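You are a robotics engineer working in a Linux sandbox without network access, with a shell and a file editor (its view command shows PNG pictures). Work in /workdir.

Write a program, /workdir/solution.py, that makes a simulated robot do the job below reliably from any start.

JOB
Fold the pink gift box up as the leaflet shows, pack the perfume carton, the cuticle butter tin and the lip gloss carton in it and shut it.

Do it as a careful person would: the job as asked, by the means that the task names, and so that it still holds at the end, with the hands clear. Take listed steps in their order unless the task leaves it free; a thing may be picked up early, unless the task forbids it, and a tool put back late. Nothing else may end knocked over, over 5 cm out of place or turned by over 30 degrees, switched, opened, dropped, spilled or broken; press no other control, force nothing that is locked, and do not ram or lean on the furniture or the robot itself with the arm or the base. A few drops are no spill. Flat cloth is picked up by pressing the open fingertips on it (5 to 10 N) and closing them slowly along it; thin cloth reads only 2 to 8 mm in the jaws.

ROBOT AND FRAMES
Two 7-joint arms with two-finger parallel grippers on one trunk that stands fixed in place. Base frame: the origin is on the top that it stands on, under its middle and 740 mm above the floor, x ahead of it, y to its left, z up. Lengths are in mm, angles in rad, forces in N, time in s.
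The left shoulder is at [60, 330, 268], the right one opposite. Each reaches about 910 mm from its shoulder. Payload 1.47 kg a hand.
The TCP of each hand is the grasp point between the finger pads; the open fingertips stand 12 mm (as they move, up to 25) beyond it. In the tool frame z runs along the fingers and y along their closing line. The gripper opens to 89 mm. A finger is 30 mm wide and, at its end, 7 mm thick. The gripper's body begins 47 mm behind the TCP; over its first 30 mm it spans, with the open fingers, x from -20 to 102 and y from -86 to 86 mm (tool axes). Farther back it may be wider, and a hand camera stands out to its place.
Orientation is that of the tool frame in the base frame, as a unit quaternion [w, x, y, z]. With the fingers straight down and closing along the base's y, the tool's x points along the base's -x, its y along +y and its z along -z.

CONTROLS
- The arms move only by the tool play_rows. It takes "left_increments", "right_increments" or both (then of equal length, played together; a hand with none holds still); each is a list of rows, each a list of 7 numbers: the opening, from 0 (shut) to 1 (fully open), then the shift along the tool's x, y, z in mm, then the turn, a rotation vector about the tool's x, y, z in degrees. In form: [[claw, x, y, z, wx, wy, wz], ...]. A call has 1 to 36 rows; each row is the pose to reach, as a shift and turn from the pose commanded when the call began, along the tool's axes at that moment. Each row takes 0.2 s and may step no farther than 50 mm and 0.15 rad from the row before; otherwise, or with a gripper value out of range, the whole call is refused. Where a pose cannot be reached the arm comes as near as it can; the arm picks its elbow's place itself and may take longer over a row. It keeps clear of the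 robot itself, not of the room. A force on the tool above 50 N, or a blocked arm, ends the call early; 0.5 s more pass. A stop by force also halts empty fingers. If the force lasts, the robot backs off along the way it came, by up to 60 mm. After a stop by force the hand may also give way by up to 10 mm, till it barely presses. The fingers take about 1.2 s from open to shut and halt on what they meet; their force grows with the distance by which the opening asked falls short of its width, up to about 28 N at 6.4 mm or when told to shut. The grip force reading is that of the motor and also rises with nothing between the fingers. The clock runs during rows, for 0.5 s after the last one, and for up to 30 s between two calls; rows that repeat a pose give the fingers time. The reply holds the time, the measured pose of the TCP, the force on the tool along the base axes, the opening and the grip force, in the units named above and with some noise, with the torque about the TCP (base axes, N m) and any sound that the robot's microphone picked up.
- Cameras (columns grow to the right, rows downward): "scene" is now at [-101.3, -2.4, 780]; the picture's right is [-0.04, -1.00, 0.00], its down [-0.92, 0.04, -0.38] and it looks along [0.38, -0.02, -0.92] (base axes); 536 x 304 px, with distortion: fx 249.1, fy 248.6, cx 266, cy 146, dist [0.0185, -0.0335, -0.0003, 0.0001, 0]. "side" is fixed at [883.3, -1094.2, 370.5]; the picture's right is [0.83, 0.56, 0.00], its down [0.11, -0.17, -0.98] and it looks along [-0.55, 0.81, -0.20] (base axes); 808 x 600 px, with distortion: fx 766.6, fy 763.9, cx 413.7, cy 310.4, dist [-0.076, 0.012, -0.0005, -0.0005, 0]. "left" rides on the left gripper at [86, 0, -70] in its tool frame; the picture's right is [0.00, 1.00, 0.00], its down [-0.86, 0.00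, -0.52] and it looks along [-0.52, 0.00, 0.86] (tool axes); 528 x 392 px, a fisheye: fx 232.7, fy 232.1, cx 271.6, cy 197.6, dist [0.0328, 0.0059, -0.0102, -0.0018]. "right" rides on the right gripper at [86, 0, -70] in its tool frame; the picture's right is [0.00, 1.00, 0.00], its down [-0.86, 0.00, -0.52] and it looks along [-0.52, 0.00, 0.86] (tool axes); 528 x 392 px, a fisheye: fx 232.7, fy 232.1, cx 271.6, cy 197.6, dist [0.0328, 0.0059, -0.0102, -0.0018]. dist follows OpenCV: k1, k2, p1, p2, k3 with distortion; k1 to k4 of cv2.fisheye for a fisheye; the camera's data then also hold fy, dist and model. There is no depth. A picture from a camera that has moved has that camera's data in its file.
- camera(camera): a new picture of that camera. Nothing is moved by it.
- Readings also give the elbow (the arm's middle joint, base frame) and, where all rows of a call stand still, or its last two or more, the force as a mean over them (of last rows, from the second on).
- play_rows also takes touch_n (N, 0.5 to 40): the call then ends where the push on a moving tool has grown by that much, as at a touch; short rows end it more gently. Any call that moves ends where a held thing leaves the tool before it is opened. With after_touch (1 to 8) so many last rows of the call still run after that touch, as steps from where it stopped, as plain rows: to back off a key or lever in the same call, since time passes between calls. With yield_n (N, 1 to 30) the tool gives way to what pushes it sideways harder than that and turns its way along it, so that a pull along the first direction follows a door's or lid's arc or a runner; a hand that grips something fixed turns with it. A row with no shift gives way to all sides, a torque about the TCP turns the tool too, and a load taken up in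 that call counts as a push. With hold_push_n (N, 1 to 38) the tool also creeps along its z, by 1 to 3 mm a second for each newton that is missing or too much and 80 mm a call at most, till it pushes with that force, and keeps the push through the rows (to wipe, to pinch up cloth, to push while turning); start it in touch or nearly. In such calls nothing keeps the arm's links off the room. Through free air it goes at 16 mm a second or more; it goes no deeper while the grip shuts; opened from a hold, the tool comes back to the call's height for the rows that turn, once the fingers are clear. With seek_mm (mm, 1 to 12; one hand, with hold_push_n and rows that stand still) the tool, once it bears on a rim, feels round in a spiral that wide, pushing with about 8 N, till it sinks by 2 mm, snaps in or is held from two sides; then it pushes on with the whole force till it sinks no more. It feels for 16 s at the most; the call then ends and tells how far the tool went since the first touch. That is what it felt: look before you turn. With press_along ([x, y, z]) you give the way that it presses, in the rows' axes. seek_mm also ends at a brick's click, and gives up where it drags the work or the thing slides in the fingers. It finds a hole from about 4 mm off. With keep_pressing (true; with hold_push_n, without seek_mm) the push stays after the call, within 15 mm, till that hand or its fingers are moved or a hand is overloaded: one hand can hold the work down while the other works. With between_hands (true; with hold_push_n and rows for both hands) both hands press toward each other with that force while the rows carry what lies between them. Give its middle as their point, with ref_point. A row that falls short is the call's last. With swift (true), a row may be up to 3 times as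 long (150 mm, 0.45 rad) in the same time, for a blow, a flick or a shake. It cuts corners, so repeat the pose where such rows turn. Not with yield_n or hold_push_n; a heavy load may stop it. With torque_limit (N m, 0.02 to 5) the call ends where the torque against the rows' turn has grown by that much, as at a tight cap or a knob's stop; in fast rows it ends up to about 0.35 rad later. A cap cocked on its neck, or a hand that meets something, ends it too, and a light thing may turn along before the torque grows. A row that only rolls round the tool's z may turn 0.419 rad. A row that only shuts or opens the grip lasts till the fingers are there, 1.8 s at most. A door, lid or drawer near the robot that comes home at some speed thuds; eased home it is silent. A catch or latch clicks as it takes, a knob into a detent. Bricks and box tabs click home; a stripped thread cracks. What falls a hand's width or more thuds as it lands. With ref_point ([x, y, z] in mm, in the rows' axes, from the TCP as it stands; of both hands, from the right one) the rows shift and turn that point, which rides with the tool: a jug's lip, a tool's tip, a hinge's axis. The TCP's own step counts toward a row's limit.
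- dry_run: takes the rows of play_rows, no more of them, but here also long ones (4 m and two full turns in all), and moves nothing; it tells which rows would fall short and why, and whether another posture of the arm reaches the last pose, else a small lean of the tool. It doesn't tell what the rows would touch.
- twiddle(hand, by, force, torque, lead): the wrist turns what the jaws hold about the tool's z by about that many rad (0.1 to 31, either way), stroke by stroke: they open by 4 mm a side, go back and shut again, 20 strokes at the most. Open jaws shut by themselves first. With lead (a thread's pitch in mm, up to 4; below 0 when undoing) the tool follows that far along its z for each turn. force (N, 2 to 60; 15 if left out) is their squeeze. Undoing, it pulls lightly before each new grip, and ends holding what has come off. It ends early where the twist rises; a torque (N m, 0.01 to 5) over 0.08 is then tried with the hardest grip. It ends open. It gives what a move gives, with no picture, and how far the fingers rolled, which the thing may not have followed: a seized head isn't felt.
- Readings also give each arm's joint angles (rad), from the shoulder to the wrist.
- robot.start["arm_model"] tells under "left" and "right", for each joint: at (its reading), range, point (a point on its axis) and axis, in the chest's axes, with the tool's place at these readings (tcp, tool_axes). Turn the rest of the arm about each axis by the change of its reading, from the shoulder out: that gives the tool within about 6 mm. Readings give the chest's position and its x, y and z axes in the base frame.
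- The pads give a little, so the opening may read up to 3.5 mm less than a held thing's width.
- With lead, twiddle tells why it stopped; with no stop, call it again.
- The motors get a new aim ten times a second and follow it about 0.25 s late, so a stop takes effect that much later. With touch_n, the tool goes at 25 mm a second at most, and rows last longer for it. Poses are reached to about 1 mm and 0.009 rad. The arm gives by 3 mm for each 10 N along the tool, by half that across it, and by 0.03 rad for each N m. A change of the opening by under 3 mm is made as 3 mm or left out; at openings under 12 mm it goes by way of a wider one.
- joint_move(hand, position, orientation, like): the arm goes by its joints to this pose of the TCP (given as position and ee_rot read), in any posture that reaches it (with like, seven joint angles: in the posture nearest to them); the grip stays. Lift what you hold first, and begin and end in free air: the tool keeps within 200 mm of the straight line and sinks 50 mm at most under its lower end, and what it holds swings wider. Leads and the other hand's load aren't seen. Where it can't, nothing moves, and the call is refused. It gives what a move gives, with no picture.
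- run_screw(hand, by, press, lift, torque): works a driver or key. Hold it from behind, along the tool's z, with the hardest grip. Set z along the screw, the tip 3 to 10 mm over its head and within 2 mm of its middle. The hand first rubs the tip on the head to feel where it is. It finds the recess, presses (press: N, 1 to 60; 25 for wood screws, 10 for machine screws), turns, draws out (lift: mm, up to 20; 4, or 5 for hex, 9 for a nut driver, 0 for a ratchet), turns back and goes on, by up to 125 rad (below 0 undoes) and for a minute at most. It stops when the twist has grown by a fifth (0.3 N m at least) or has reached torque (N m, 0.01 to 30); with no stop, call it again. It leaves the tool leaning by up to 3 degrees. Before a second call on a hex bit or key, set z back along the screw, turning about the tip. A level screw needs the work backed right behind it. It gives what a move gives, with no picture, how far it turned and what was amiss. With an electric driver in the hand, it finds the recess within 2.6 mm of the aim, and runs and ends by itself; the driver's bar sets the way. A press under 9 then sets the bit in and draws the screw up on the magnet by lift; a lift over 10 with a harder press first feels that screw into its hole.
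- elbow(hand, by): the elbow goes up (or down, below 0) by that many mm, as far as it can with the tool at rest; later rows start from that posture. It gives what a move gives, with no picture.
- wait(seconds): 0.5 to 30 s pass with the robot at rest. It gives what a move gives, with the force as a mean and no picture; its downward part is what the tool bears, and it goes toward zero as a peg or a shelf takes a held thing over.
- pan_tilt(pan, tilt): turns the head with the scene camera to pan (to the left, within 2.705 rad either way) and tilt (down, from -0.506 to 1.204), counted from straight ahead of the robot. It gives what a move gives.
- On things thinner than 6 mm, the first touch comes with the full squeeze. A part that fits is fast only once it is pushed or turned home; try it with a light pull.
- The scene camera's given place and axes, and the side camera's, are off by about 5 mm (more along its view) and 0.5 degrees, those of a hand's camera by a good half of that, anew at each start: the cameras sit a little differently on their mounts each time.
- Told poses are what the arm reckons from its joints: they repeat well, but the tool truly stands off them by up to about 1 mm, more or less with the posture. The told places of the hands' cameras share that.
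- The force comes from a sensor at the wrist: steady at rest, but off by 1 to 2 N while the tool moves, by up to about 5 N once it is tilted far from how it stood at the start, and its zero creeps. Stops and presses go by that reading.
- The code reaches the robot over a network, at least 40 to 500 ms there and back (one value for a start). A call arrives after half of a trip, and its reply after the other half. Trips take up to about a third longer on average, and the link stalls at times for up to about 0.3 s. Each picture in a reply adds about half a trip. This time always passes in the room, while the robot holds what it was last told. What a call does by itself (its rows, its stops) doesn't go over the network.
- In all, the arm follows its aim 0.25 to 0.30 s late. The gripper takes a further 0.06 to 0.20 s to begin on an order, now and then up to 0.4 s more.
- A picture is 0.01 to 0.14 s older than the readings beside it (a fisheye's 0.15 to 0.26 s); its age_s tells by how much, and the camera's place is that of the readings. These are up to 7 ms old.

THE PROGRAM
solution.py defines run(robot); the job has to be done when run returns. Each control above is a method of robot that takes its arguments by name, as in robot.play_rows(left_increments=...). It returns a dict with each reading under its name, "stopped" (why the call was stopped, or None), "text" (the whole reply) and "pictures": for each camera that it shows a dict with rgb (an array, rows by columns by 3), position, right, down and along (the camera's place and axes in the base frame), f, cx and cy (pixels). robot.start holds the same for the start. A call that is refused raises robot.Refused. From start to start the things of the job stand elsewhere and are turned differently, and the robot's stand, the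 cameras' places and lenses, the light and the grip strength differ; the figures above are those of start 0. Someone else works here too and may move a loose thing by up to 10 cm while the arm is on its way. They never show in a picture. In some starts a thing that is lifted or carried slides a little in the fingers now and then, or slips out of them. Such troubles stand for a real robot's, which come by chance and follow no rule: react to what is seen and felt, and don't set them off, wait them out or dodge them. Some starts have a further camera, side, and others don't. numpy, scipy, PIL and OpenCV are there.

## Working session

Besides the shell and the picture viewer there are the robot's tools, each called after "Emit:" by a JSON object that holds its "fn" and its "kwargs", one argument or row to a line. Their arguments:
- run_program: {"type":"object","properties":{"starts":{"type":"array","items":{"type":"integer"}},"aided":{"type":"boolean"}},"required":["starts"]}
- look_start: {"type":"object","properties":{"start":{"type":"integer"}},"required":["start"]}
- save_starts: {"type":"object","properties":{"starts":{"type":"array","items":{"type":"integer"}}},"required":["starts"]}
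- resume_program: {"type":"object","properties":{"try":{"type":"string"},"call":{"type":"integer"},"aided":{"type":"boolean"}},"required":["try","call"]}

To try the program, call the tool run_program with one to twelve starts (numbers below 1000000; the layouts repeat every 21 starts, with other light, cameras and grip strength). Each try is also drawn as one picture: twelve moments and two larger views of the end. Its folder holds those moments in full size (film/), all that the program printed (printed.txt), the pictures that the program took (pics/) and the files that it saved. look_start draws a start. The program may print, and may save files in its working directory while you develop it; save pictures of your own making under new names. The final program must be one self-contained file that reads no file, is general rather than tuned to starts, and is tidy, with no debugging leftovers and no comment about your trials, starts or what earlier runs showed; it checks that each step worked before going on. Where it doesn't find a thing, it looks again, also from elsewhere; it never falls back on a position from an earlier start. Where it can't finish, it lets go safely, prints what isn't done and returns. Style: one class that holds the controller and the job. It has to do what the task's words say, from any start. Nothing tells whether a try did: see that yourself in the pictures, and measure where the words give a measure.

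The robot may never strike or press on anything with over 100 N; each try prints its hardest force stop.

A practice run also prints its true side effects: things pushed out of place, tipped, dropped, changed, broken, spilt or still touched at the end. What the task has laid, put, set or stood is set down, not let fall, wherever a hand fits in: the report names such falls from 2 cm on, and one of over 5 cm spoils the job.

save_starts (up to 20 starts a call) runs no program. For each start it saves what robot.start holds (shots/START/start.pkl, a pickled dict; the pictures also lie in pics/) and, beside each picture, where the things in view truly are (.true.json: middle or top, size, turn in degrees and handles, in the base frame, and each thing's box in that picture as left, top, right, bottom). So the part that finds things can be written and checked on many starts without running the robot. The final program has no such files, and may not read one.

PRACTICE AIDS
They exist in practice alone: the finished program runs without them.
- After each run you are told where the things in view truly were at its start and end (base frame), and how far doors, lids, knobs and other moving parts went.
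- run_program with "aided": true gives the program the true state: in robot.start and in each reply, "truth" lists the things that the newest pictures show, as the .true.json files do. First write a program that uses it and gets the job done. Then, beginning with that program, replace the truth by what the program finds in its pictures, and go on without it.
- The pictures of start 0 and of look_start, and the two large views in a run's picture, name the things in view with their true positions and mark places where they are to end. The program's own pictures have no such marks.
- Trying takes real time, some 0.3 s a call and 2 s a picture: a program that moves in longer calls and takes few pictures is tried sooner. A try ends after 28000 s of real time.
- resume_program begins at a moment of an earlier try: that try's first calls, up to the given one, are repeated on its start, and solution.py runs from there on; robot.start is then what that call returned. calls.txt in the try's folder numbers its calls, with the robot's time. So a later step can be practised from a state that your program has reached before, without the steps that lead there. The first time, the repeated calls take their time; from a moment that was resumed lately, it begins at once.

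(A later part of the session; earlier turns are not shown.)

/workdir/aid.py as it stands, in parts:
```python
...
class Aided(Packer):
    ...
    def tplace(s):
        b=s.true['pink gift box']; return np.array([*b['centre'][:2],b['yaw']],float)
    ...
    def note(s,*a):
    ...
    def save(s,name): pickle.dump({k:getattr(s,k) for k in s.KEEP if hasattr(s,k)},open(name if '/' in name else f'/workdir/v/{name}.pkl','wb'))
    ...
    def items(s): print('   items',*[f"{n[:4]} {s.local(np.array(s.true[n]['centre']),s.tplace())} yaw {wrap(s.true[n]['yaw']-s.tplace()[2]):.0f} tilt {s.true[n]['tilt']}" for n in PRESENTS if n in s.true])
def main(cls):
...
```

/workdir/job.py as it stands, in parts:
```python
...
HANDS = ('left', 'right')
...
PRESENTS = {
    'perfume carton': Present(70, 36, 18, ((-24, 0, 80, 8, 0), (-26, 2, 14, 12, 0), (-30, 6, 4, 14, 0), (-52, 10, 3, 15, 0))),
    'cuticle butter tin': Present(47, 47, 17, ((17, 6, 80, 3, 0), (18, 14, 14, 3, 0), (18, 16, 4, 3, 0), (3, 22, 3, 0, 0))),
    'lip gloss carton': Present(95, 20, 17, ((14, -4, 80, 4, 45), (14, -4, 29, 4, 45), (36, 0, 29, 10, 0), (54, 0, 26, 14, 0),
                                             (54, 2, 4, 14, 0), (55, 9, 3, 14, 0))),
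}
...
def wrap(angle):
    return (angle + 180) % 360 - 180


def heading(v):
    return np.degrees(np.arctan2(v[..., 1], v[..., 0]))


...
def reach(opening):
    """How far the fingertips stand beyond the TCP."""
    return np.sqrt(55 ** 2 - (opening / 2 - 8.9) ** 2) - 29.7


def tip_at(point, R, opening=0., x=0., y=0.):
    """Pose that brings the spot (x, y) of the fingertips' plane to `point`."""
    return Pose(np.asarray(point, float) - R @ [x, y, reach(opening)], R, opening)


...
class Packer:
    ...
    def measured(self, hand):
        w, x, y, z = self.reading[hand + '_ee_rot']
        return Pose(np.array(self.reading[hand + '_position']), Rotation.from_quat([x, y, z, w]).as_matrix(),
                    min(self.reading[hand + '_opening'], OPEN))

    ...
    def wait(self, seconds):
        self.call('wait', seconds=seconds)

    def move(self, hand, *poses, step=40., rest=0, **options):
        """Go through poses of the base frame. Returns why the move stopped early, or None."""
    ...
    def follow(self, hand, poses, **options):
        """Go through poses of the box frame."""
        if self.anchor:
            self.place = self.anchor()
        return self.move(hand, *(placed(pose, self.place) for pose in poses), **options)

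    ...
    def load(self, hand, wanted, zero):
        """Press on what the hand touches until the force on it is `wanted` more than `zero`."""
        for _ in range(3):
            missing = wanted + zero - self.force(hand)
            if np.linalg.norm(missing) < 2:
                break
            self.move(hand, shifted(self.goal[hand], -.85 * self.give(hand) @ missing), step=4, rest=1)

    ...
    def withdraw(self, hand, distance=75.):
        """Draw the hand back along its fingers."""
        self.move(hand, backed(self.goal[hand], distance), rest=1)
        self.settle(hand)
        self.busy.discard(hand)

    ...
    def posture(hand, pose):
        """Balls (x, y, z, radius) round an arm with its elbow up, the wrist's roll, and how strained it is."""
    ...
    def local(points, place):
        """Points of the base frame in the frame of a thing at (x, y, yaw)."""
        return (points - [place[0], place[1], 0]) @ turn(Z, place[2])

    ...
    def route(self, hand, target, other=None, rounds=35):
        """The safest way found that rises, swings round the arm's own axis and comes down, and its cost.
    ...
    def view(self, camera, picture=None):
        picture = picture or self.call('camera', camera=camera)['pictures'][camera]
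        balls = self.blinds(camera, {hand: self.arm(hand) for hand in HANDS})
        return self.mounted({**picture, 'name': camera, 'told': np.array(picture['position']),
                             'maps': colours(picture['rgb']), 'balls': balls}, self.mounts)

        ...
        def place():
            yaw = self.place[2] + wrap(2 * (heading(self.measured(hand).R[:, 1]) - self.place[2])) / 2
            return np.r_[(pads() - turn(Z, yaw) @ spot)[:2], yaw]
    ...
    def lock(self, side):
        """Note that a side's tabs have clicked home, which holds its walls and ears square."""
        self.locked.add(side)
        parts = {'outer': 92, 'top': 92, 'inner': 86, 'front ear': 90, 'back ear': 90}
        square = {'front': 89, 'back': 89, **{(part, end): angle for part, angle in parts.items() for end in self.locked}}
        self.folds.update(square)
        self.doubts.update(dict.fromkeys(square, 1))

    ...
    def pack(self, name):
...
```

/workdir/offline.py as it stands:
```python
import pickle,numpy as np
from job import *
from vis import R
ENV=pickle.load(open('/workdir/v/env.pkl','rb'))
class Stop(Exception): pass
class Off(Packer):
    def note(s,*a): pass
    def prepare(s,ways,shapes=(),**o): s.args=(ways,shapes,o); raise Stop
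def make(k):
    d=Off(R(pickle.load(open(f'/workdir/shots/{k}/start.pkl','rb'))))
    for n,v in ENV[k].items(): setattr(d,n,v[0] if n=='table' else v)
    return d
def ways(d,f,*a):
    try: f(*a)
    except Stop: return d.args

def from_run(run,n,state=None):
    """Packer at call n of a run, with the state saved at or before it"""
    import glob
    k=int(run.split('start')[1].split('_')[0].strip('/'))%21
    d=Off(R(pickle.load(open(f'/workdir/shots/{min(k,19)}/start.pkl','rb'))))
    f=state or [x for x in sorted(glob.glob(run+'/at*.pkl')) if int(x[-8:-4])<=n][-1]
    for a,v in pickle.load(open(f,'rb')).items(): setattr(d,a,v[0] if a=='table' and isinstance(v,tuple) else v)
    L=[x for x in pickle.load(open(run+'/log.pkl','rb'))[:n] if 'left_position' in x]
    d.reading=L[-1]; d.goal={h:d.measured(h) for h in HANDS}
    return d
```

View /workdir/v/m.png

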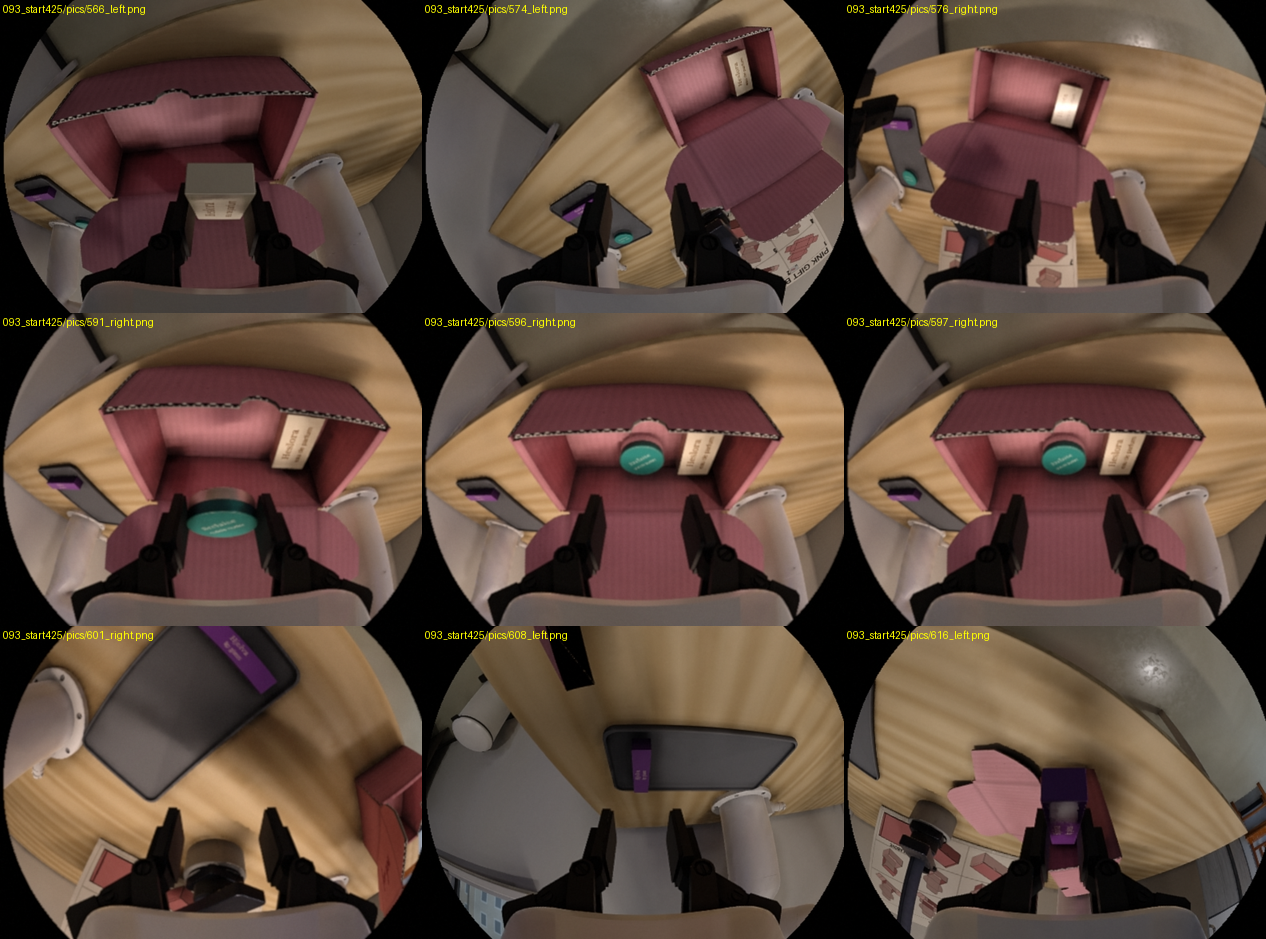

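```bash
cd /workdir; cat v/whole_solution.py; cat aid.py; cat src/a_c_class.py; tail -n 45 runs/093_start437/calls.txt | awk '{printf "%s %s %s; ", $1,$2,$4}'; python mont.py v/m.png 3 0.8 $(ls runs/093_start437/pics/*.png | tail -9)
```

```text
import sys; sys.path.insert(0,'/workdir')
from aid import *
@main(Aided)
def run(d):
    whole(d)
import sys,pickle,time,traceback; sys.path.insert(0,'/workdir')
from job import *
import job
np.set_printoptions(precision=1,suppress=True,linewidth=220)
NAMES={'front wall':'front','back wall':'back','lid':'lid','tuck flap':'tuck'}
for sn,s in (('right',1),('left',-1)):
    for a,b in (('front ear','front ear'),('back ear','back ear'),('outer wall','outer'),('wall top','top'),('inner wall','inner'),('lid wing','wing')): NAMES[sn+' '+a]=(b,s)
def short(k): return k if isinstance(k,str) else ''.join(w[0] for w in k[0].split())+'+-'[k[1]<0]
ENV={9:(((21,71,46.7),(1220,800)),(-74,60,41)),2:(((333,-170,-90),(1220,800)),(395.7,-145.3,-94))}
class Aided(Packer):
    """practice wrapper: logs the truth"""
    quiet=False
    def __init__(s,robot):
        s.t0=time.time(); s.full=open('full.txt','w'); pics=robot.start.setdefault('pictures',{})
        for h in HANDS:
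            if h not in pics: pics[h]=pickle.load(open('/workdir/shots/0/start.pkl','rb'))['pictures'][h]
        super().__init__(robot); s.true={}; s.tf={}; s.fresh={}; s.log=[]; s.n=0; s.take(robot.start); s.sounds=[]; s.shown={}
    def take(s,rep):
        tr=rep.get('truth') or []
        if isinstance(tr,dict): tr=tr.get('things',[])
        s.fresh={}
        for t in tr:
            n=t['name'].replace('pink gift box ',''); s.true[n]=t
            if n in NAMES: s.tf[NAMES[n]]=s.fresh[NAMES[n]]=t['now']
    def call(s,control,**a):
        s.n+=1; rep=super().call(control,**a); s.take(rep)
        s.log.append({k:v for k,v in rep.items() if k not in('pictures','truth','arm_model')})
        for l in rep['text'].split('\n'):
            if not l.startswith(('t:','left_','right_','chest','head','left joints allow','right joints allow','stops so far')) and 'as much as was asked' not in l and l.strip() and control!='camera' and l!='stopped: None': 'hardest' in l or s.say('  !',l[:150],loud='held thing' not in l and 'hardest' not in l and 'stopped in' not in l)
        return rep
    def tplace(s):
        b=s.true['pink gift box']; return np.array([*b['centre'][:2],b['yaw']],float)
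    def tstate(s): return np.r_[s.tplace(),[s.tf.get(n,0) for n in CREASES]]
    def err(s,x,names=None):
        e=x-s.tstate(); b=s.local(np.r_[x[:2],0],s.tplace())
        return f'err u{b[0]:+.1f} v{b[1]:+.1f} y{wrap(e[2]):+.1f} '+' '.join(f'{short(n)}={t:.0f}{d:+.0f}' for k,(n,t,d) in enumerate(zip(CREASES,s.tstate()[3:],e[3:])) if abs(d)>2.5 or (names is not None and names[k]))
    def note(s,*a):
        if a[0]=='plan' and a[1]=='route' and a[3]<1.5: return
        if a[0]=='plan':
            if a[1] not in ('slide',): s.say(*[round(x,1) if isinstance(x,float) else x for x in a[1:]],loud=a[1]=='route' and a[3]>4)
        elif a[0]=='survey': pickle.dump([{k:v for k,v in w.items() if k!='maps'} for w in a[2]],open('surveyviews.pkl','wb')); s.say('survey',np.array(a[1],float).round(2).tolist(),s.table,s.leaflet,s.tray,s.place)
        elif a[0]=='leaflet':
            t=s.true.get('gift box leaflet'); tp=t and np.r_[spread(np.array([[0,-96.5,0]]),np.r_[t['centre'][:2],t['yaw']])[0,:2],t['yaw']%360]
            s.say(' leaflet','%.2f'%a[1],len(a[2]),s.leaflet,tp,t and t['tilt'])
        elif a[0]=='step': s.say('STEP',a[1],loud=False); s.save(f'./at{s.n:04d}.pkl')
        elif a[0]=='view': s.say(' view',a[1],'%.2f %.2f'%(a[2].share,a[2].latest),a[2].count,s.err(a[2].state),loud=False)
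        elif a[0]=='sight':
            _,n,pl,sc,ed,wi,wo,view=a; t=s.true.get(n); e=t and np.r_[pl[:2]-t['centre'][:2],wrap(2*(pl[2]-t['yaw']))/2*(n[0]!='c')]; ok=np.mean(ed>.45)>.92 and wi.mean()>.25+3*wo.mean()
            s.say(' sight',n[:4],view['name'],'%.2f %.2f'%(sc,np.mean(ed>.45)),int(ok),e,t and s.local(np.array(t['centre']),s.tplace()),t and (round(wrap(t['yaw']-s.tplace()[2])),t['tilt']),loud=bool(t and ok and abs(e).max()>5))
        elif a[0]=='confirm': s.say(' confirm',a[1],'%.2f'%a[2].share,a[2].count,s.err(a[2].state),loud=a[2].share<.5)
        elif a[0]=='looked':
            _,views,exp,doubt,fit=a; e=fit.state-s.tstate(); s.say('look',len(views),'%.2f'%fit.share,s.tplace(),s.err(fit.state,doubt[3:]>4),loud=abs(e[:2]).max()>3 or abs(e[3:]).max()>8)
            pickle.dump(dict(views=[{k:v for k,v in w.items() if k!='maps'} for w in views],expected=exp,doubt=doubt,truth=s.tstate(),mounts=s.mounts,mount_doubt=s.mount_doubt,n=s.n,table=s.table),open(f'look{s.n:04d}.pkl','wb'))
        else: s.say(*a,*(['F%.1f B%.1f'%(s.tf.get('front',0),s.tf.get('back',0))] if a[0] in('between','square','rolled','raised') and len(a)<4 else []),'|',' '.join(f'{short(k)}={v:.0f}' for k,v in s.fresh.items() if abs(v-s.shown.get(k,0))>.8),'|',*[f'{h[0]}{np.round(s.local(s.force(h)+[*s.place[:2],0],s.place))}' for h in HANDS],s.tplace(),loud=False); s.shown.update({k:v for k,v in s.fresh.items() if abs(v-s.shown.get(k,0))>.8})
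    def say(s,*a,loud=True):
        print(f'#{s.n} [{time.time()-s.t0:.0f}/{time.process_time():.0f}]'+'*'*bool(loud),*a,file=s.full,flush=True)
        if not s.quiet or loud and s.quiet!=2: print(f'#{s.n}',*a)
    KEEP=('way_home','reserved','place','folds','table','leaflet','tray','goal','true','tf','n','mounts','mount_doubt','lenses','doubts','presents','hints','packing_sides','packed','busy','locked','creased','clicks','caution','picked')
    def save(s,name): pickle.dump({k:getattr(s,k) for k in s.KEEP if hasattr(s,k)},open(name if '/' in name else f'/workdir/v/{name}.pkl','wb'))
    def restore(s,name):
        for k,v in pickle.load(open(name if '/' in name else f'/workdir/v/{name}.pkl','rb')).items(): setattr(s,k,v[0] if k=='table' and isinstance(v,tuple) else v)
    def items(s): print('   items',*[f"{n[:4]} {s.local(np.array(s.true[n]['centre']),s.tplace())} yaw {wrap(s.true[n]['yaw']-s.tplace()[2]):.0f} tilt {s.true[n]['tilt']}" for n in PRESENTS if n in s.true])
def main(cls):
    def deco(f):
        def run(robot):
            d=cls(robot)
            try: f(d)
            except (Blocked,Failed) as e: print('BLOCKED',d.n,e,[np.round(d.reading[h+'_joint angles'],2).tolist() for h in HANDS]); print(''.join(traceback.format_exc().split('\n')[3:12:2])[:600])
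            pickle.dump(d.log,open('log.pkl','wb'))
        return run
    return deco
def regoal(d):
    d.goal={h:d.measured(h)._replace(o=d.measured(h).o) for h in HANDS}

def whole(d):
    """the whole job; the program's own prints go to the log"""
    import builtins
    d.quiet=2; job.print=lambda *a: d.say('PRINT',*a)
    try: d.work()
    except Exception: d.say('CRASH',traceback.format_exc()[-700:].replace('\n',' | ')); builtins.print('CRASH')
    d.save(f'./at{d.n:04d}.pkl')
class Packer:
    def __init__(self, robot):
        self.robot = robot
        self.reading = robot.start
        self.goal = {hand: self.measured(hand) for hand in HANDS}
        self.busy = set()  # hands that hold something
        self.folds = dict.fromkeys(PANELS, 0.)
        self.place = self.table = self.leaflet = self.tray = None
        self.way_home = []  # places through which the leaflet goes back to where it stood, once it has been moved
        self.reserved = []  # places of the leaflet that the box has to keep off
        self.presents, self.hints = {}, {}  # name -> where it has been seen, and where it should be once it has been handled
        self.picked = None  # the hand that has a present, and the pose in which it took it
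        self.packing_sides = (1, -1)
        self.creased, self.locked = set(), set()  # sides whose ridge has been bent, and whose tabs are home
        self.clicks = 0
        self.anchor = None  # tells the box's place from the pose of a hand that has clamped it
        self.shunned = []  # places of the box where the present step has gone wrong
        self.tried = Counter()  # how often in that step a hand or a grip has been tried in vain
        self.caution = 0  # further room to leave round the arms, once one of them has brushed something
        self.doubts = {}  # crease -> by how much its angle may be off until the next look
        self.mounts = np.zeros(6 * len(CAMERAS))  # shift and turn of each camera on its mount
        self.mount_doubt = np.diag(np.repeat([3, .4, 3, .4, 6, .6], 3) ** 2)
        self.lenses = {}  # each hand's camera in the frame of its tool
        for hand in HANDS:
            view, tool = self.view(hand, robot.start['pictures'][hand]), self.goal[hand]
            self.lenses[hand] = {**view, 'position': (view['told'] - tool.p) @ tool.R, 'axes': tool.R.T @ view['axes']}

824 1985.2 play_rows; 825 1986.2 play_rows; 826 1986.3 camera; 827 1987.8 play_rows; 828 1991.0 play_rows; 829 1993.8 play_rows; 830 1996.2 play_rows; 831 1998.2 play_rows; 832 1999.8 play_rows; 833 2001.0 play_rows; 834 2002.0 play_rows; 835 2003.1 play_rows; 836 2004.3 play_rows; 837 2005.5 play_rows; 838 2006.7 play_rows; 839 2007.7 play_rows; 840 2008.7 play_rows; 841 2009.7 play_rows; 842 2011.3 play_rows; 843 2012.5 play_rows; 844 2013.7 play_rows; 845 2014.8 play_rows; 846 2019.4 wait; 847 2020.6 play_rows; 848 2021.8 play_rows; 849 2030.7 play_rows; 850 2032.3 play_rows; 851 2033.6 joint_move; 852 2034.6 play_rows; 853 2037.8 play_rows; 854 2037.9 camera; 855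 2042.2 play_rows; 856 2043.2 play_rows; 857 2043.2 camera; 858 2044.8 camera; 859 2049.5 play_rows; 860 2050.6 joint_move; 861 2050.6 camera; 862 2053.6 play_rows; 863 2056.0 play_rows; 864 2057.2 play_rows; 865 2062.8 play_rows; 866 2063.7 play_rows; 867 2063.8 camera; 868 2064.8 camera; 
```

View /workdir/v/m.png

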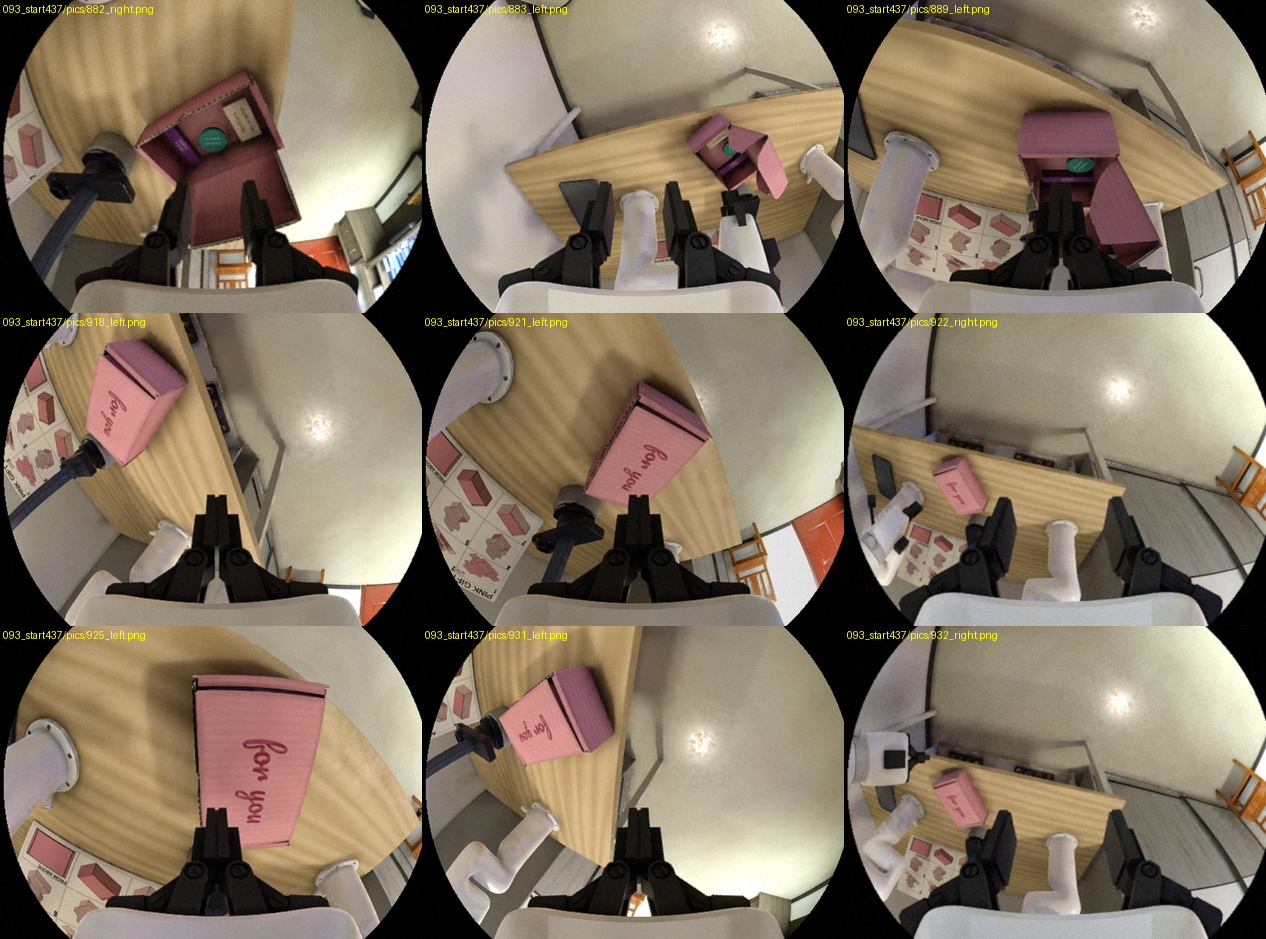

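```bash
cd /workdir; grep -h "pressed\|released" runs/08[67]*/full.txt | grep -A1 released | grep -v "^--" | cut -c1-130 | head -30; cat > solution.py <<'E'
import sys; sys.path.insert(0,'/workdir')
from aid import *
E0=pickle.load(open('/workdir/v/env.pkl','rb'))
@main(Aided)
def run(d):
    k=5 if d.reading['t']<1500 else 17
    pickle.dump({a:b for a,b in d.reading.items()},open('resumed.pkl','wb'))
    for n,v in E0[k].items(): setattr(d,n,v[0] if n=='table' else v)
    d.view('scene'); d.view('left'); d.view('right')
    for s in (1,-1): d.lock(s)
    d.place=d.tplace(); d.folds.update(d.tf); print(d.place,d.tf); d.items()
    print(*[(d.reading[h+'_position'],d.reading[h+'_joint angles']) for h in HANDS])
    if k==5:
        d.presents={n:np.r_[d.true[n]['centre'][:2],d.true[n]['yaw']] for n in PRESENTS if n in d.true}
        d.packing_sides=(1,)
        d.save('./st.pkl')
        old=d.call
        def call(c,**a):
            r=old(c,**a)
            if c!='camera': print(d.n,c,[k for k in a if 'incr' in k],d.reading['left_position'],d.reading['right_position'],d.true['pink gift box']['centre'],d.tf.get('lid'))
            return r
        d.call=call
        d.pack('lip gloss carton')
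    else:
        d.goal={h:p._replace(o=0 if p.o<3 else p.o) for h,p in d.goal.items()}
        R=d.local(d.goal['left'].R.T+[*d.place[:2],0],d.place).T
        for force in (12,12,20,28):
            w=[tip_at((0,-38,100),R),tip_at((0,-38,62),R)]
            d.follow('left',w,step=8,touch_n=12); d.note('touch',d.measured('left').p[2]-reach(0))
            d.move('left',d.goal['left'],rest=8,hold_push_n=force); d.note('pressed',force,d.measured('left').p[2]-reach(0),d.tf['lid'],d.tf.get('tuck')); print(force,d.measured('left').p[2]-reach(0),d.tf['lid'],d.tf.get('tuck'))
            d.withdraw('left',70); print(' after',d.tf['lid']); d.wait(5); print(' later',d.tf['lid'],d.tf.get('tuck')); d.items()
E
```

```text
#925 [3137/213] released |  | l[ 1.  0. -0.] r[ 2.  2. 20.] [ 579.   61. -119.]
#953 [3218/233] pressed 61.32486757270877 | lid=92 tuck=88 | l[ 1.  0. -1.] r[ 3.  1. 11.] [ 580.   62. -119.]
#803 [2962/177] released |  | l[ 1.  2. 20.] r[-0.  1. -1.] [ 301. -201.   90.]
#820 [3014/182] pressed 61.42486757270876 | lid=91 tuck=88 w-=89 | l[-0.  2. -0.] r[-2.  5. 11.] [ 301. -201.   90.]
#751 [2645/137] released |  | l[ 1. -1. 20.] r[-0. -1.  0.] [ 260. -100.  135.]
#766 [2690/141] pressed 61.72486757270876 | lid=91 tuck=88 | l[ 1. -1.  0.] r[-2.  3. 11.] [ 260. -100.  135.]
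#862 [2904/189] released |  | l[-1.  1. 19.] r[ 1. -0. -1.] [ 216.  -99. -166.]
#883 [2948/194] pressed 61.32486757270877 | lid=91 tuck=88 back=91 | l[ 0. -0.  1.] r[ 4.  3. 11.] [ 216.  -99. -165.]
#903 [3203/225] released |  | l[ 1.  1. 20.] r[1. 0. 0.] [ 301. -199.   90.]
#918 [3240/230] pressed 61.624867572708766 | lid=91 tuck=88 w-=89 | l[0. 0. 0.] r[-2.  4. 12.] [ 301. -199.   91.]
#887 [3022/217] released | tuck=100 lid=76 | l[-2.  1. 18.] r[-0. -1. -0.] [ 198. -120. -165.]
#901 [3061/222] pressed 61.42486757270876 | lid=91 tuck=88 | l[-0. -0.  0.] r[ 3.  4. 14.] [ 197. -118. -165.]
#765 [2247/130] released | tuck=101 lid=75 | l[ 2. -1. 20.] r[-1. -2. -0.] [ 302. -186.   91.]
#782 [2287/136] pressed 61.52486757270876 | lid=91 tuck=88 back=91 | l[ 0. -0. -0.] r[-4.  3. 14.] [ 302. -186.   91.]
#832 [2690/147] released | t+=94 tuck=101 lid=76 | l[ 3.  0. 20.] r[ 0. -0. -1.] [281. -82. 135.]
#848 [2754/154] pressed 61.42486757270876 | lid=91 tuck=88 | l[0. 1. 0.] r[ 1.  5. 11.] [282. -82. 135.]
#809 [2551/183] released |  | l[ 1.  1. 20.] r[ 0. -0.  0.] [ 302. -197.   91.]
#826 [2596/188] pressed 61.22486757270876 | lid=91 tuck=88 | l[-0.  0. -1.] r[-2.  3. 11.] [ 302. -196.   91.]
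#748 [2426/126] released | tuck=99 lid=78 | l[-0. -1. 19.] r[-0. -0.  0.] [ 199.  -99. -165.]
#768 [2478/131] pressed 62.02486757270876 | lid=92 tuck=88 | l[-1. -5. 12.] r[ 0. -0.  1.] [ 199.  -99. -165.]
#704 [2303/126] released | tuck=101 lid=75 | l[ 1.  0. 21.] r[-0. -1.  0.] [ 300. -178.   90.]
#719 [2351/132] pressed 61.72486757270876 | lid=91 tuck=88 back=91 | l[ 0. -0. -1.] r[ 0.  3. 11.] [ 301. -178.   90.]
#790 [2648/176] released |  | l[ 2.  1. 20.] r[-1.  1.  0.] [ 301. -179.   75.]
#803 [2687/180] pressed 62.02486757270876 | lid=91 tuck=88 | l[ 4.  3. 12.] r[-1.  0. -0.] [ 301. -179.   75.]
#811 [2416/132] released |  | l[-1. -0. 19.] r[ 0. -0. -0.] [ 179.   61. -150.]
#827 [2458/137] pressed 61.22486757270876 | lid=92 tuck=88 | l[-0. -3. 10.] r[ 0. -1. -1.] [ 179.   61. -150.]
#911 [2916/212] released | tuck=100 lid=76 | l[ 0.  0. 20.] r[-1.  0.  0.] [ 194. -101. -165.]
#930 [2960/222] pressed 61.52486757270876 | lid=91 tuck=88 | l[ 1.  0. -0.] r[ 2.  3. 12.] [ 193.  -99. -164.]
#940 [2804/163] released |  | l[ 1.  1. 19.] r[-1. -1. -0.] [ 177.   60. -150.]
#957 [2840/168] pressed 61.32486757270877 | lid=92 tuck=88 | l[-0. -2. 11.] r[-1. -1. -0.] [ 177.   60. -150.]
```

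Emit:
{"fn": "resume_program", "kwargs": {
  "try": "093_start425",
  "call": 547,
  "aided": true
}}

```text
start 425: the program ran to its end; ended at 1399 s after 22 calls; force stops 0; side effects: none; picture: runs/094_start425/film.png
truly, at the start (base frame, mm): pink gift box middle [210.0, -188.0, 2.0], turned 116.0 degrees; perfume carton middle [174.0, 188.0, 13.0], turned -98.0 degrees; pink gift box inside top [207.0, -190.0, 3.0], turned 116.0 degrees; cuticle butter tin middle [95.0, 199.0, 13.0], turned -98.0 degrees; lip gloss carton middle [243.0, 179.0, 13.0], turned -98.0 degrees; pink gift box front wall middle [287.0, -150.0, 2.0], turned to 0.0 degrees (shut 90.0, open 0.0); pink gift box left front ear middle [336.0, -253.0, 2.0], turned to -0.0 degrees (shut 90.0, open 0.0); pink gift box right front ear middle [235.0, -49.0, 2.0], turned to -0.0 degrees (shut 90.0, open 0.0); present tray middle [164.0, 190.0, 5.0], turned -98.0 degrees; pink gift box left outer wall middle [266.0, -300.0, 2.0], turned to -0.0 degrees (shut 90.0, open 0.0); pink gift box right outer wall middle [155.0, -76.0, 2.0], turned to -0.0 degrees (shut 90.0, open 0.0); pink gift box left wall top middle [281.0, -331.0, 2.0], turned to 0.0 degrees (shut 90.0, open 0.0); pink gift box right wall top middle [139.0, -45.0, 2.0], turned to 0.0 degrees (shut 90.0, open 0.0); pink gift box left inner wall middle [296.0, -362.0, 2.0], turned to 0.0 degrees (shut 90.0, open 0.0); pink gift box back wall middle [133.0, -226.0, 2.0], turned to -0.0 degrees (shut 90.0, open 0.0); pink gift box right inner wall middle [124.0, -14.0, 2.0], turned to 0.0 degrees (shut 90.0, open 0.0)
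truly, at the end (base frame, mm): pink gift box middle [279.0, -158.0, 2.0], turned 77.0 degrees; perfume carton middle [256.0, -209.0, 12.0], turned -13.0 degrees; pink gift box inside top [275.0, -157.0, 3.0], turned 77.0 degrees; cuticle butter tin middle [256.0, -148.0, 12.0], turned -66.0 degrees; lip gloss carton middle [289.0, -103.0, 12.0], turned -17.0 degrees; pink gift box right wall top middle [299.0, -70.0, 64.0], turned to 94.7 degrees (shut 90.0, open 0.0); pink gift box front wall middle [332.0, -170.0, 33.0], turned to 89.3 degrees (shut 90.0, open 0.0); pink gift box lid middle [209.0, -142.0, 114.0], turned to -17.4 degrees (shut 90.0, open 0.0); pink gift box right front ear middle [329.0, -77.0, 32.0], turned to 89.5 degrees (shut 90.0, open 0.0); pink gift box right inner wall middle [298.0, -74.0, 33.0], turned to 84.7 degrees (shut 90.0, open 0.0); pink gift box right outer wall middle [300.0, -67.0, 33.0], turned to 89.6 degrees (shut 90.0, open 0.0); pink gift box back wall middle [226.0, -146.0, 33.0], turned to 89.2 degrees (shut 90.0, open 0.0); pink gift box right back ear middle [269.0, -63.0, 32.0], turned to 89.5 degrees (shut 90.0, open 0.0); pink gift box right lid wing middle [232.0, -39.0, 114.0], turned to -1.1 degrees (shut 90.0, open 0.0); pink gift box left wall top middle [259.0, -246.0, 64.0], turned to 92.8 degrees (shut 90.0, open 0.0); pink gift box tuck flap middle [194.0, -138.0, 192.0], turned to 20.2 degrees (shut 90.0, open 0.0)
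truly, parts that move: pink gift box front wall turns from 90 (shut) to 0 (open) degrees: 0 at the start, 0 to 139.6 on the way, 89.3 at the end; pink gift box left front ear turns from 90 (shut) to 0 (open) degrees: -0 at the start, -9.6 to 134.1 on the way, 89.5 at the end; pink gift box right front ear turns from 90 (shut) to 0 (open) degrees: -0 at the start, -9.6 to 137.9 on the way, 89.5 at the end; pink gift box left outer wall turns from 90 (shut) to 0 (open) degrees: -0 at the start, -0 to 90.4 on the way, 89.6 at the end; pink gift box right outer wall turns from 90 (shut) to 0 (open) degrees: -0 at the start, -0 to 90.4 on the way, 89.6 at the end; pink gift box left wall top turns from 90 (shut) to 0 (open) degrees: 0 at the start, -1.1 to 98.1 on the way, 92.8 at the end; pink gift box right wall top turns from 90 (shut) to 0 (open) degrees: 0 at the start, 0 to 98.1 on the way, 94.7 at the end; pink gift box left inner wall turns from 90 (shut) to 0 (open) degrees: 0 at the start, 0 to 108.8 on the way, 86.5 at the end
5, 49.8, 360.4], [0.586, 0.325, -0.082, 1.246, 0.026, 1.576, -0.012]) ([144.0, 112.3, 130.8], [1.333, 0.065, 0.049, 2.265, -0.002, 0.806, 0.684])
#3 0.3 left [ 281. -157.   75.] 1
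4 play_rows ['right_increments'] [545.5, 49.6, 360.4] [338.7, -329.2, 431.5] [281.0, -157.0, 2.0] -17.5
5 joint_move [] [545.5, 49.8, 360.3] [338.9, -329.4, 431.0] [281.0, -157.0, 2.0] -17.5
#5 square right [ 0.3 -0.7  0.   2.  -0.3  1.8  0.4] [0.361, -0.618, -0.208, 1.984, -0.127, 1.759, 0.171] | tuck=20 t-=93 lid=-18 t+=95 fe-=90 fe+=90 o-=90 i-=86 o+=90 | l[-0. -1.  1.] r[-0. -0.  0.] [ 281. -157.   75.]
6 play_rows ['right_increments'] [545.5, 49.8, 360.4] [339.7, -329.8, 429.8] [281.0, -157.0, 2.0] -17.5
7 play_rows ['left_increments'] [234.2, 117.3, 122.5] [339.6, -329.9, 429.9] [281.0, -157.0, 2.0] -17.5
8 play_rows ['left_increments'] [234.3, 116.7, 123.7] [339.6, -329.8, 429.9] [281.0, -157.0, 2.0] -17.5
#9  sight lip  left 1.00 1.00 1 [0.  4.  0.5] [314.7 123.7  13. ] (-173, 0)
10 play_rows ['left_increments'] [239.2, 152.9, 67.6] [339.6, -329.8, 429.9] [281.0, -157.0, 2.0] -17.5
11 play_rows ['left_increments'] [242.4, 169.7, 32.5] [339.6, -329.8, 429.9] [281.0, -157.0, 2.0] -17.5
12 play_rows ['left_increments'] [242.1, 170.2, 35.9] [339.6, -329.8, 429.9] [281.0, -157.0, 2.0] -17.5
13 play_rows ['left_increments'] [242.1, 170.2, 35.9] [339.6, -329.8, 429.9] [281.0, -157.0, 2.0] -17.5
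#13 grip 20.1 [ 0.   0.  -0.9] | be+=90 i+=85 back=89 front=89 | l[-0. -1.  1.] r[-1. -0.  0.] [ 281. -157.   75.]
14 play_rows ['left_increments'] [239.1, 150.8, 85.5] [339.6, -329.8, 429.9] [281.0, -157.0, 2.0] -17.5
15 play_rows ['left_increments'] [301.8, -55.8, 147.2] [339.7, -329.8, 429.9] [277.0, -157.0, 2.0] -17.5
16 play_rows ['left_increments'] [293.5, -143.7, 127.0] [339.6, -329.9, 429.9] [277.0, -157.0, 2.0] -17.5
17 play_rows ['left_increments'] [294.6, -143.3, 126.0] [339.7, -329.8, 429.9] [277.0, -157.0, 2.0] -17.5
#18  confirm left 0.86 91 err u-0.6 v-2.7 y-0.2 be-=0+90
19 play_rows ['left_increments'] [291.3, -111.4, 49.0] [339.7, -329.8, 429.9] [279.0, -158.0, 2.0] -17.4
20 play_rows ['left_increments'] [291.2, -111.2, 44.0] [339.6, -329.8, 429.9] [279.0, -158.0, 2.0] -17.4
#20 down [46.7  1.7 44. ] 20.1 | w+=-1 | l[-0. -1.  2.] r[-1. -0.  0.] [ 279. -158.   77.]
21 play_rows ['left_increments'] [291.2, -111.2, 44.0] [339.6, -329.8, 429.9] [279.0, -158.0, 2.0] -17.4
22 play_rows ['left_increments'] [317.1, -139.2, 125.1] [339.6, -329.8, 429.9] [279.0, -158.0, 2.0] -17.4
```

Emit:
{"fn": "resume_program", "kwargs": {
  "try": "093_start437",
  "call": 861,
  "aided": true
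}}

```text
start 437: the program ran to its end; ended at 2100 s after 19 calls; force stops 0; side effects: none; picture: runs/095_start437/film.png
truly, at the start (base frame, mm): pink gift box middle [142.0, 83.0, 2.0], turned 111.0 degrees; perfume carton middle [75.0, 504.0, 13.0], turned 83.0 degrees; pink gift box inside top [138.0, 82.0, 3.0], turned 111.0 degrees; cuticle butter tin middle [154.0, 495.0, 13.0], turned 83.0 degrees; lip gloss carton middle [6.0, 513.0, 13.0], turned 83.0 degrees; present tray middle [85.0, 503.0, 5.0], turned 83.0 degrees; pink gift box left front ear middle [261.0, 7.0, 2.0], turned to -0.0 degrees (shut 90.0, open 0.0); pink gift box front wall middle [221.0, 114.0, 2.0], turned to 0.0 degrees (shut 90.0, open 0.0); pink gift box left outer wall middle [186.0, -34.0, 2.0], turned to -0.0 degrees (shut 90.0, open 0.0); pink gift box left wall top middle [198.0, -66.0, 2.0], turned to 0.0 degrees (shut 90.0, open 0.0); pink gift box left inner wall middle [211.0, -98.0, 2.0], turned to 0.0 degrees (shut 90.0, open 0.0); pink gift box right front ear middle [180.0, 220.0, 2.0], turned to -0.0 degrees (shut 90.0, open 0.0)
truly, at the end (base frame, mm): pink gift box middle [197.0, 58.0, 2.0], turned -150.0 degrees; perfume carton middle [250.0, 73.0, 12.0], turned 118.0 degrees; pink gift box inside top [199.0, 54.0, 3.0], turned -150.0 degrees; cuticle butter tin middle [203.0, 35.0, 12.0], turned -176.0 degrees; pink gift box lid middle [198.0, 58.0, 62.0], turned to 91.3 degrees (shut 90.0, open 0.0); pink gift box front wall middle [171.0, 105.0, 33.0], turned to 89.3 degrees (shut 90.0, open 0.0); pink gift box tuck flap middle [172.0, 103.0, 32.0], turned to 88.2 degrees (shut 90.0, open 0.0); pink gift box right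 wall top middle [119.0, 14.0, 64.0], turned to 92.3 degrees (shut 90.0, open 0.0); pink gift box left wall top middle [276.0, 102.0, 64.0], turned to 91.1 degrees (shut 90.0, open 0.0); pink gift box left lid wing middle [269.0, 97.0, 39.0], turned to 89.5 degrees (shut 90.0, open 0.0); pink gift box right front ear middle [104.0, 40.0, 32.0], turned to 89.5 degrees (shut 90.0, open 0.0); pink gift box left front ear middle [261.0, 129.0, 32.0], turned to 89.5 degrees (shut 90.0, open 0.0); pink gift box back wall middle [224.0, 11.0, 33.0], turned to 91.1 degrees (shut 90.0, open 0.0); pink gift box left inner wall middle [273.0, 101.0, 33.0], turned to 88.2 degrees (shut 90.0, open 0.0); pink gift box right inner wall middle [122.0, 15.0, 33.0], turned to 87.0 degrees (shut 90.0, open 0.0); pink gift box right outer wall middle [116.0, 12.0, 33.0], turned to 89.6 degrees (shut 90.0, open 0.0)
truly, parts that move: pink gift box left front ear turns from 90 (shut) to 0 (open) degrees: -0 at the start, -10.8 to 138.1 on the way, 89.5 at the end; pink gift box front wall turns from 90 (shut) to 0 (open) degrees: 0 at the start, 0 to 140.2 on the way, 89.3 at the end; pink gift box left outer wall turns from 90 (shut) to 0 (open) degrees: -0 at the start, -0 to 90.4 on the way, 89.6 at the end; pink gift box left wall top turns from 90 (shut) to 0 (open) degrees: 0 at the start, -2.2 to 97.9 on the way, 91.1 at the end; pink gift box left inner wall turns from 90 (shut) to 0 (open) degrees: 0 at the start, 0 to 109.2 on the way, 88.2 at the end; pink gift box right front ear turns from 90 (shut) to 0 (open) degrees: -0 at the start, -10.8 to 137.2 on the way, 89.5 at the end; pink gift box back wall turns from 90 (shut) to 0 (open) degrees: -0 at the start, -0.1 to 139.6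 on the way, 91.1 at the end; pink gift box left back ear turns from 90 (shut) to 0 (open) degrees: 0 at the start, -1 to 136.2 on the way, 89.5 at the end
[ 197.   59. -150.] {'lid': 83.9, 'tuck': 95.2, 'front': 89.2, ('top', -1): 91.1, ('top', 1): 92.3, ('wing', -1): 89.5, ('wing', 1): 90.3, ('front ear', -1): 89.5, 'back': 91.2, ('inner', -1): 88.2, ('front ear', 1): 89.5, ('inner', 1): 87.0}
   items perf [-53.9  12.6  12. ] yaw -92 tilt 0 cuti [ 6.7 21.6 12. ] yaw -26 tilt 0 lip  [57.4  1.5 12. ] yaw -91 tilt 0
([180.1, 92.6, 144.6], [0.953, -0.637, 0.155, 2.847, 0.117, 0.929, 1.522]) ([533.3, -203.3, 430.4], [0.347, 0.117, -0.098, 1.316, 0.014, 1.712, -0.005])
#4 touch 62.42486757270876 | lid=91 tuck=88 front=89 t+=92 t-=91 w+=90 w-=90 fe+=90 fe-=90 back=91 i+=87 i-=88 | l[0. 0. 2.] r[ 0.  0. -0.] [ 197.   59. -150.]
#5 pressed 12 61.82486757270877 91.5 88.1 |  | l[ 0. -5. 12.] r[ 0. -0. -0.] [ 197.   59. -150.]
12 61.82486757270877 91.5 88.1
 after 79.0
 later 79.0 98.8
   items perf [-53.9  12.6  12. ] yaw -92 tilt 0 cuti [ 7.2 22.4 12. ] yaw -26 tilt 0 lip  [57.4  1.5 12. ] yaw -91 tilt 0
#8 touch 62.02486757270876 |  | l[0. 1. 2.] r[ 0.  0. -0.] [ 197.   59. -150.]
#9 pressed 12 61.624867572708766 91.5 88.1 |  | l[ 1. -4. 13.] r[ 1.  0. -1.] [ 197.   59. -150.]
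12 61.624867572708766 91.5 88.1
 after 91.2
 later 91.2 88.4
   items perf [-53.9  12.6  12. ] yaw -92 tilt 0 cuti [ 7.2 22.4 12. ] yaw -26 tilt 0 lip  [57.4  1.5 12. ] yaw -91 tilt 0
#12 touch 62.624867572708766 |  | l[1. 0. 1.] r[ 0.  0. -0.] [ 197.   59. -150.]
#13 pressed 20 61.624867572708766 91.5 88.1 |  | l[ 1. -8. 21.] r[ 0.  0. -1.] [ 197.   59. -150.]
20 61.624867572708766 91.5 88.1
 after 91.2
 later 91.2 88.4
   items perf [-53.4  13.5  12. ] yaw -92 tilt 0 cuti [ 6.3 22.9 12. ] yaw -26 tilt 0 lip  [57.4  1.5 12. ] yaw -91 tilt 0
#16 touch 62.32486757270877 |  | l[0. 0. 1.] r[ 0. -0. -1.] [ 197.   59. -150.]
#17 pressed 28 61.624867572708766 91.5 88.1 |  | l[  0. -11.  27.] r[ 0.  0. -1.] [ 197.   58. -150.]
28 61.624867572708766 91.5 88.1
 after 91.3
 later 91.3 88.2
   items perf [-53.4  13.5  12. ] yaw -92 tilt 0 cuti [ 6.3 22.9 12. ] yaw -26 tilt 0 lip  [56.9  0.6 12. ] yaw -91 tilt 0
```

```bash
cd /workdir; export OMP_NUM_THREADS=1; cat runs/094_start425/full.txt | cut -c1-200 | head -20; grep -h -A12 "pressed 6[0-9].*lid=9" runs/08[367]*/full.txt | grep " look " | grep -o "lid=[0-9]*[-+][0-9]*" | sort | uniq -c; cat > t28.py <<'E'
from why import *
run='runs/094_start425'
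d=Off(R(pickle.load(open('/workdir/shots/5/start.pkl','rb'))))
for a,v in pickle.load(open(run+'/st.pkl','rb')).items(): setattr(d,a,v)
L=pickle.load(open(run+'/log.pkl','rb'))
for n in (14,15,16): print(n,L[n-1]['stopped'],L[n-1]['t'],L[n-1]['left_joint angles'],L[n-1]['left_wrist_force'])
d.reading=L[13]; d.goal={h:d.measured(h) for h in HANDS}; d.picked=('left',d.goal['left']); d.busy={'left'}
e=Off(R(pickle.load(open('/workdir/shots/5/start.pkl','rb')))); e.reading=L[16]; target=e.measured('left')
print(d.folds)
way,c=d.route('left',target,d.measured('right')); print(c)
card=d.card(0)
for P in [d.goal['left']]+way:
    b=d.posture('left',P)[0]; D=np.linalg.norm(b[:,None,:3]-card[None,:,:3],axis=-1)-b[:,3:]
    i,j=np.unravel_index(D.argmin(),D.shape)
    print(d.local(P.p,d.place).round(),'cam',round(wrap(heading(P.R[:,0])-d.place[2])),'tilt',round(np.degrees(np.arccos(-P.R[2,2]))),'gap',round(D.min()),'ball',i,d.local(card[j,:3],d.place).round())
E
python t28.py
```

```text
#3 [5/2] 0.3 left [ 281. -157.   75.] 1
#5 [11/2] square right [ 0.3 -0.7  0.   2.  -0.3  1.8  0.4] [0.361, -0.618, -0.208, 1.984, -0.127, 1.759, 0.171] | tuck=20 t-=93 lid=-18 t+=95 fe-=90 fe+=90 o-=90 i-=86 o+=90 | l[-0. -1.  1.] r[-0. -0
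#9 [20/2]  sight lip  left 1.00 1.00 1 [0.  4.  0.5] [314.7 123.7  13. ] (-173, 0)
#13 [28/2] grip 20.1 [ 0.   0.  -0.9] | be+=90 i+=85 back=89 front=89 | l[-0. -1.  1.] r[-1. -0.  0.] [ 281. -157.   75.]
#18 [51/3]  confirm left 0.86 91 err u-0.6 v-2.7 y-0.2 be-=0+90
#20 [64/3] down [46.7  1.7 44. ] 20.1 | w+=-1 | l[-0. -1.  2.] r[-1. -0.  0.] [ 279. -158.   77.]
      1 lid=78+0
      1 lid=88-0
      1 lid=90-2
      1 lid=90-4
      1 lid=91+0
      2 lid=91-0
      9 lid=91-1
      5 lid=91-2
      2 lid=91-3
      3 lid=91-4
14 None 1376.0 [0.833, -0.147, 0.208, 2.656, -0.325, 1.068, -0.452] [0.9, -0.5, 0.9]
15 None 1384.3 [0.915, 0.407, -0.045, 1.742, 0.274, 1.477, 1.218] [0.9, -0.2, 0.5]
16 None 1386.8 [0.984, 0.347, 0.016, 1.902, 0.375, 0.984, 1.304] [1.4, -0.3, 0.4]
{'floor': 0.0, 'front': 89.3, 'back': 89.1, 'lid': -17.5, 'tuck': 20.2, ('front ear', 1): 89.5, ('back ear', 1): 89.5, ('outer', 1): 89.6, ('top', 1): 94.7, ('inner', 1): 84.6, ('wing', 1): 0.1, ('front ear', -1): 90, ('back ear', -1): 90, ('outer', -1): 92, ('top', -1): 92, ('inner', -1): 86, ('wing', -1): 0.0}
0.7900448906013577
[286. 120.  86.] cam -173 tilt 30 gap 17 ball 11 [139.  74. 123.]
[314.  80. 100.] cam -162 tilt 31 gap 36 ball 11 [139.  74. 123.]
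[351.  43. 114.] cam -151 tilt 33 gap 99 ball 11 [139.  74. 123.]
[247.   5. 142.] cam -136 tilt 28 gap 72 ball 2 [139.  79. 138.]
[123.   4. 170.] cam -120 tilt 26 gap 54 ball 0 [110.  84. 150.]
[122.  12. 182.] cam -108 tilt 27 gap 50 ball 0 [110.  84. 150.]
[122.  21. 193.] cam -96 tilt 29 gap 48 ball 0 [110.  84. 150.]
[122.  29. 205.] cam -84 tilt 31 gap 45 ball 0 [ 82.  87. 187.]
[122.  37. 217.] cam -71 tilt 34 gap 39 ball 0 [ 82.  87. 206.]
[113.  10. 252.] cam -55 tilt 20 gap 69 ball 5 [ 77.  86. 220.]
[105. -19. 287.] cam -37 tilt 15 gap 97 ball 5 [ 77.  86. 220.]
[ 61. -16. 206.] cam -40 tilt 17 gap 71 ball 7 [ 77.  86. 220.]
[ 17. -10. 126.] cam -44 tilt 18 gap 48 ball 0 [  4. -55.  64.]
```

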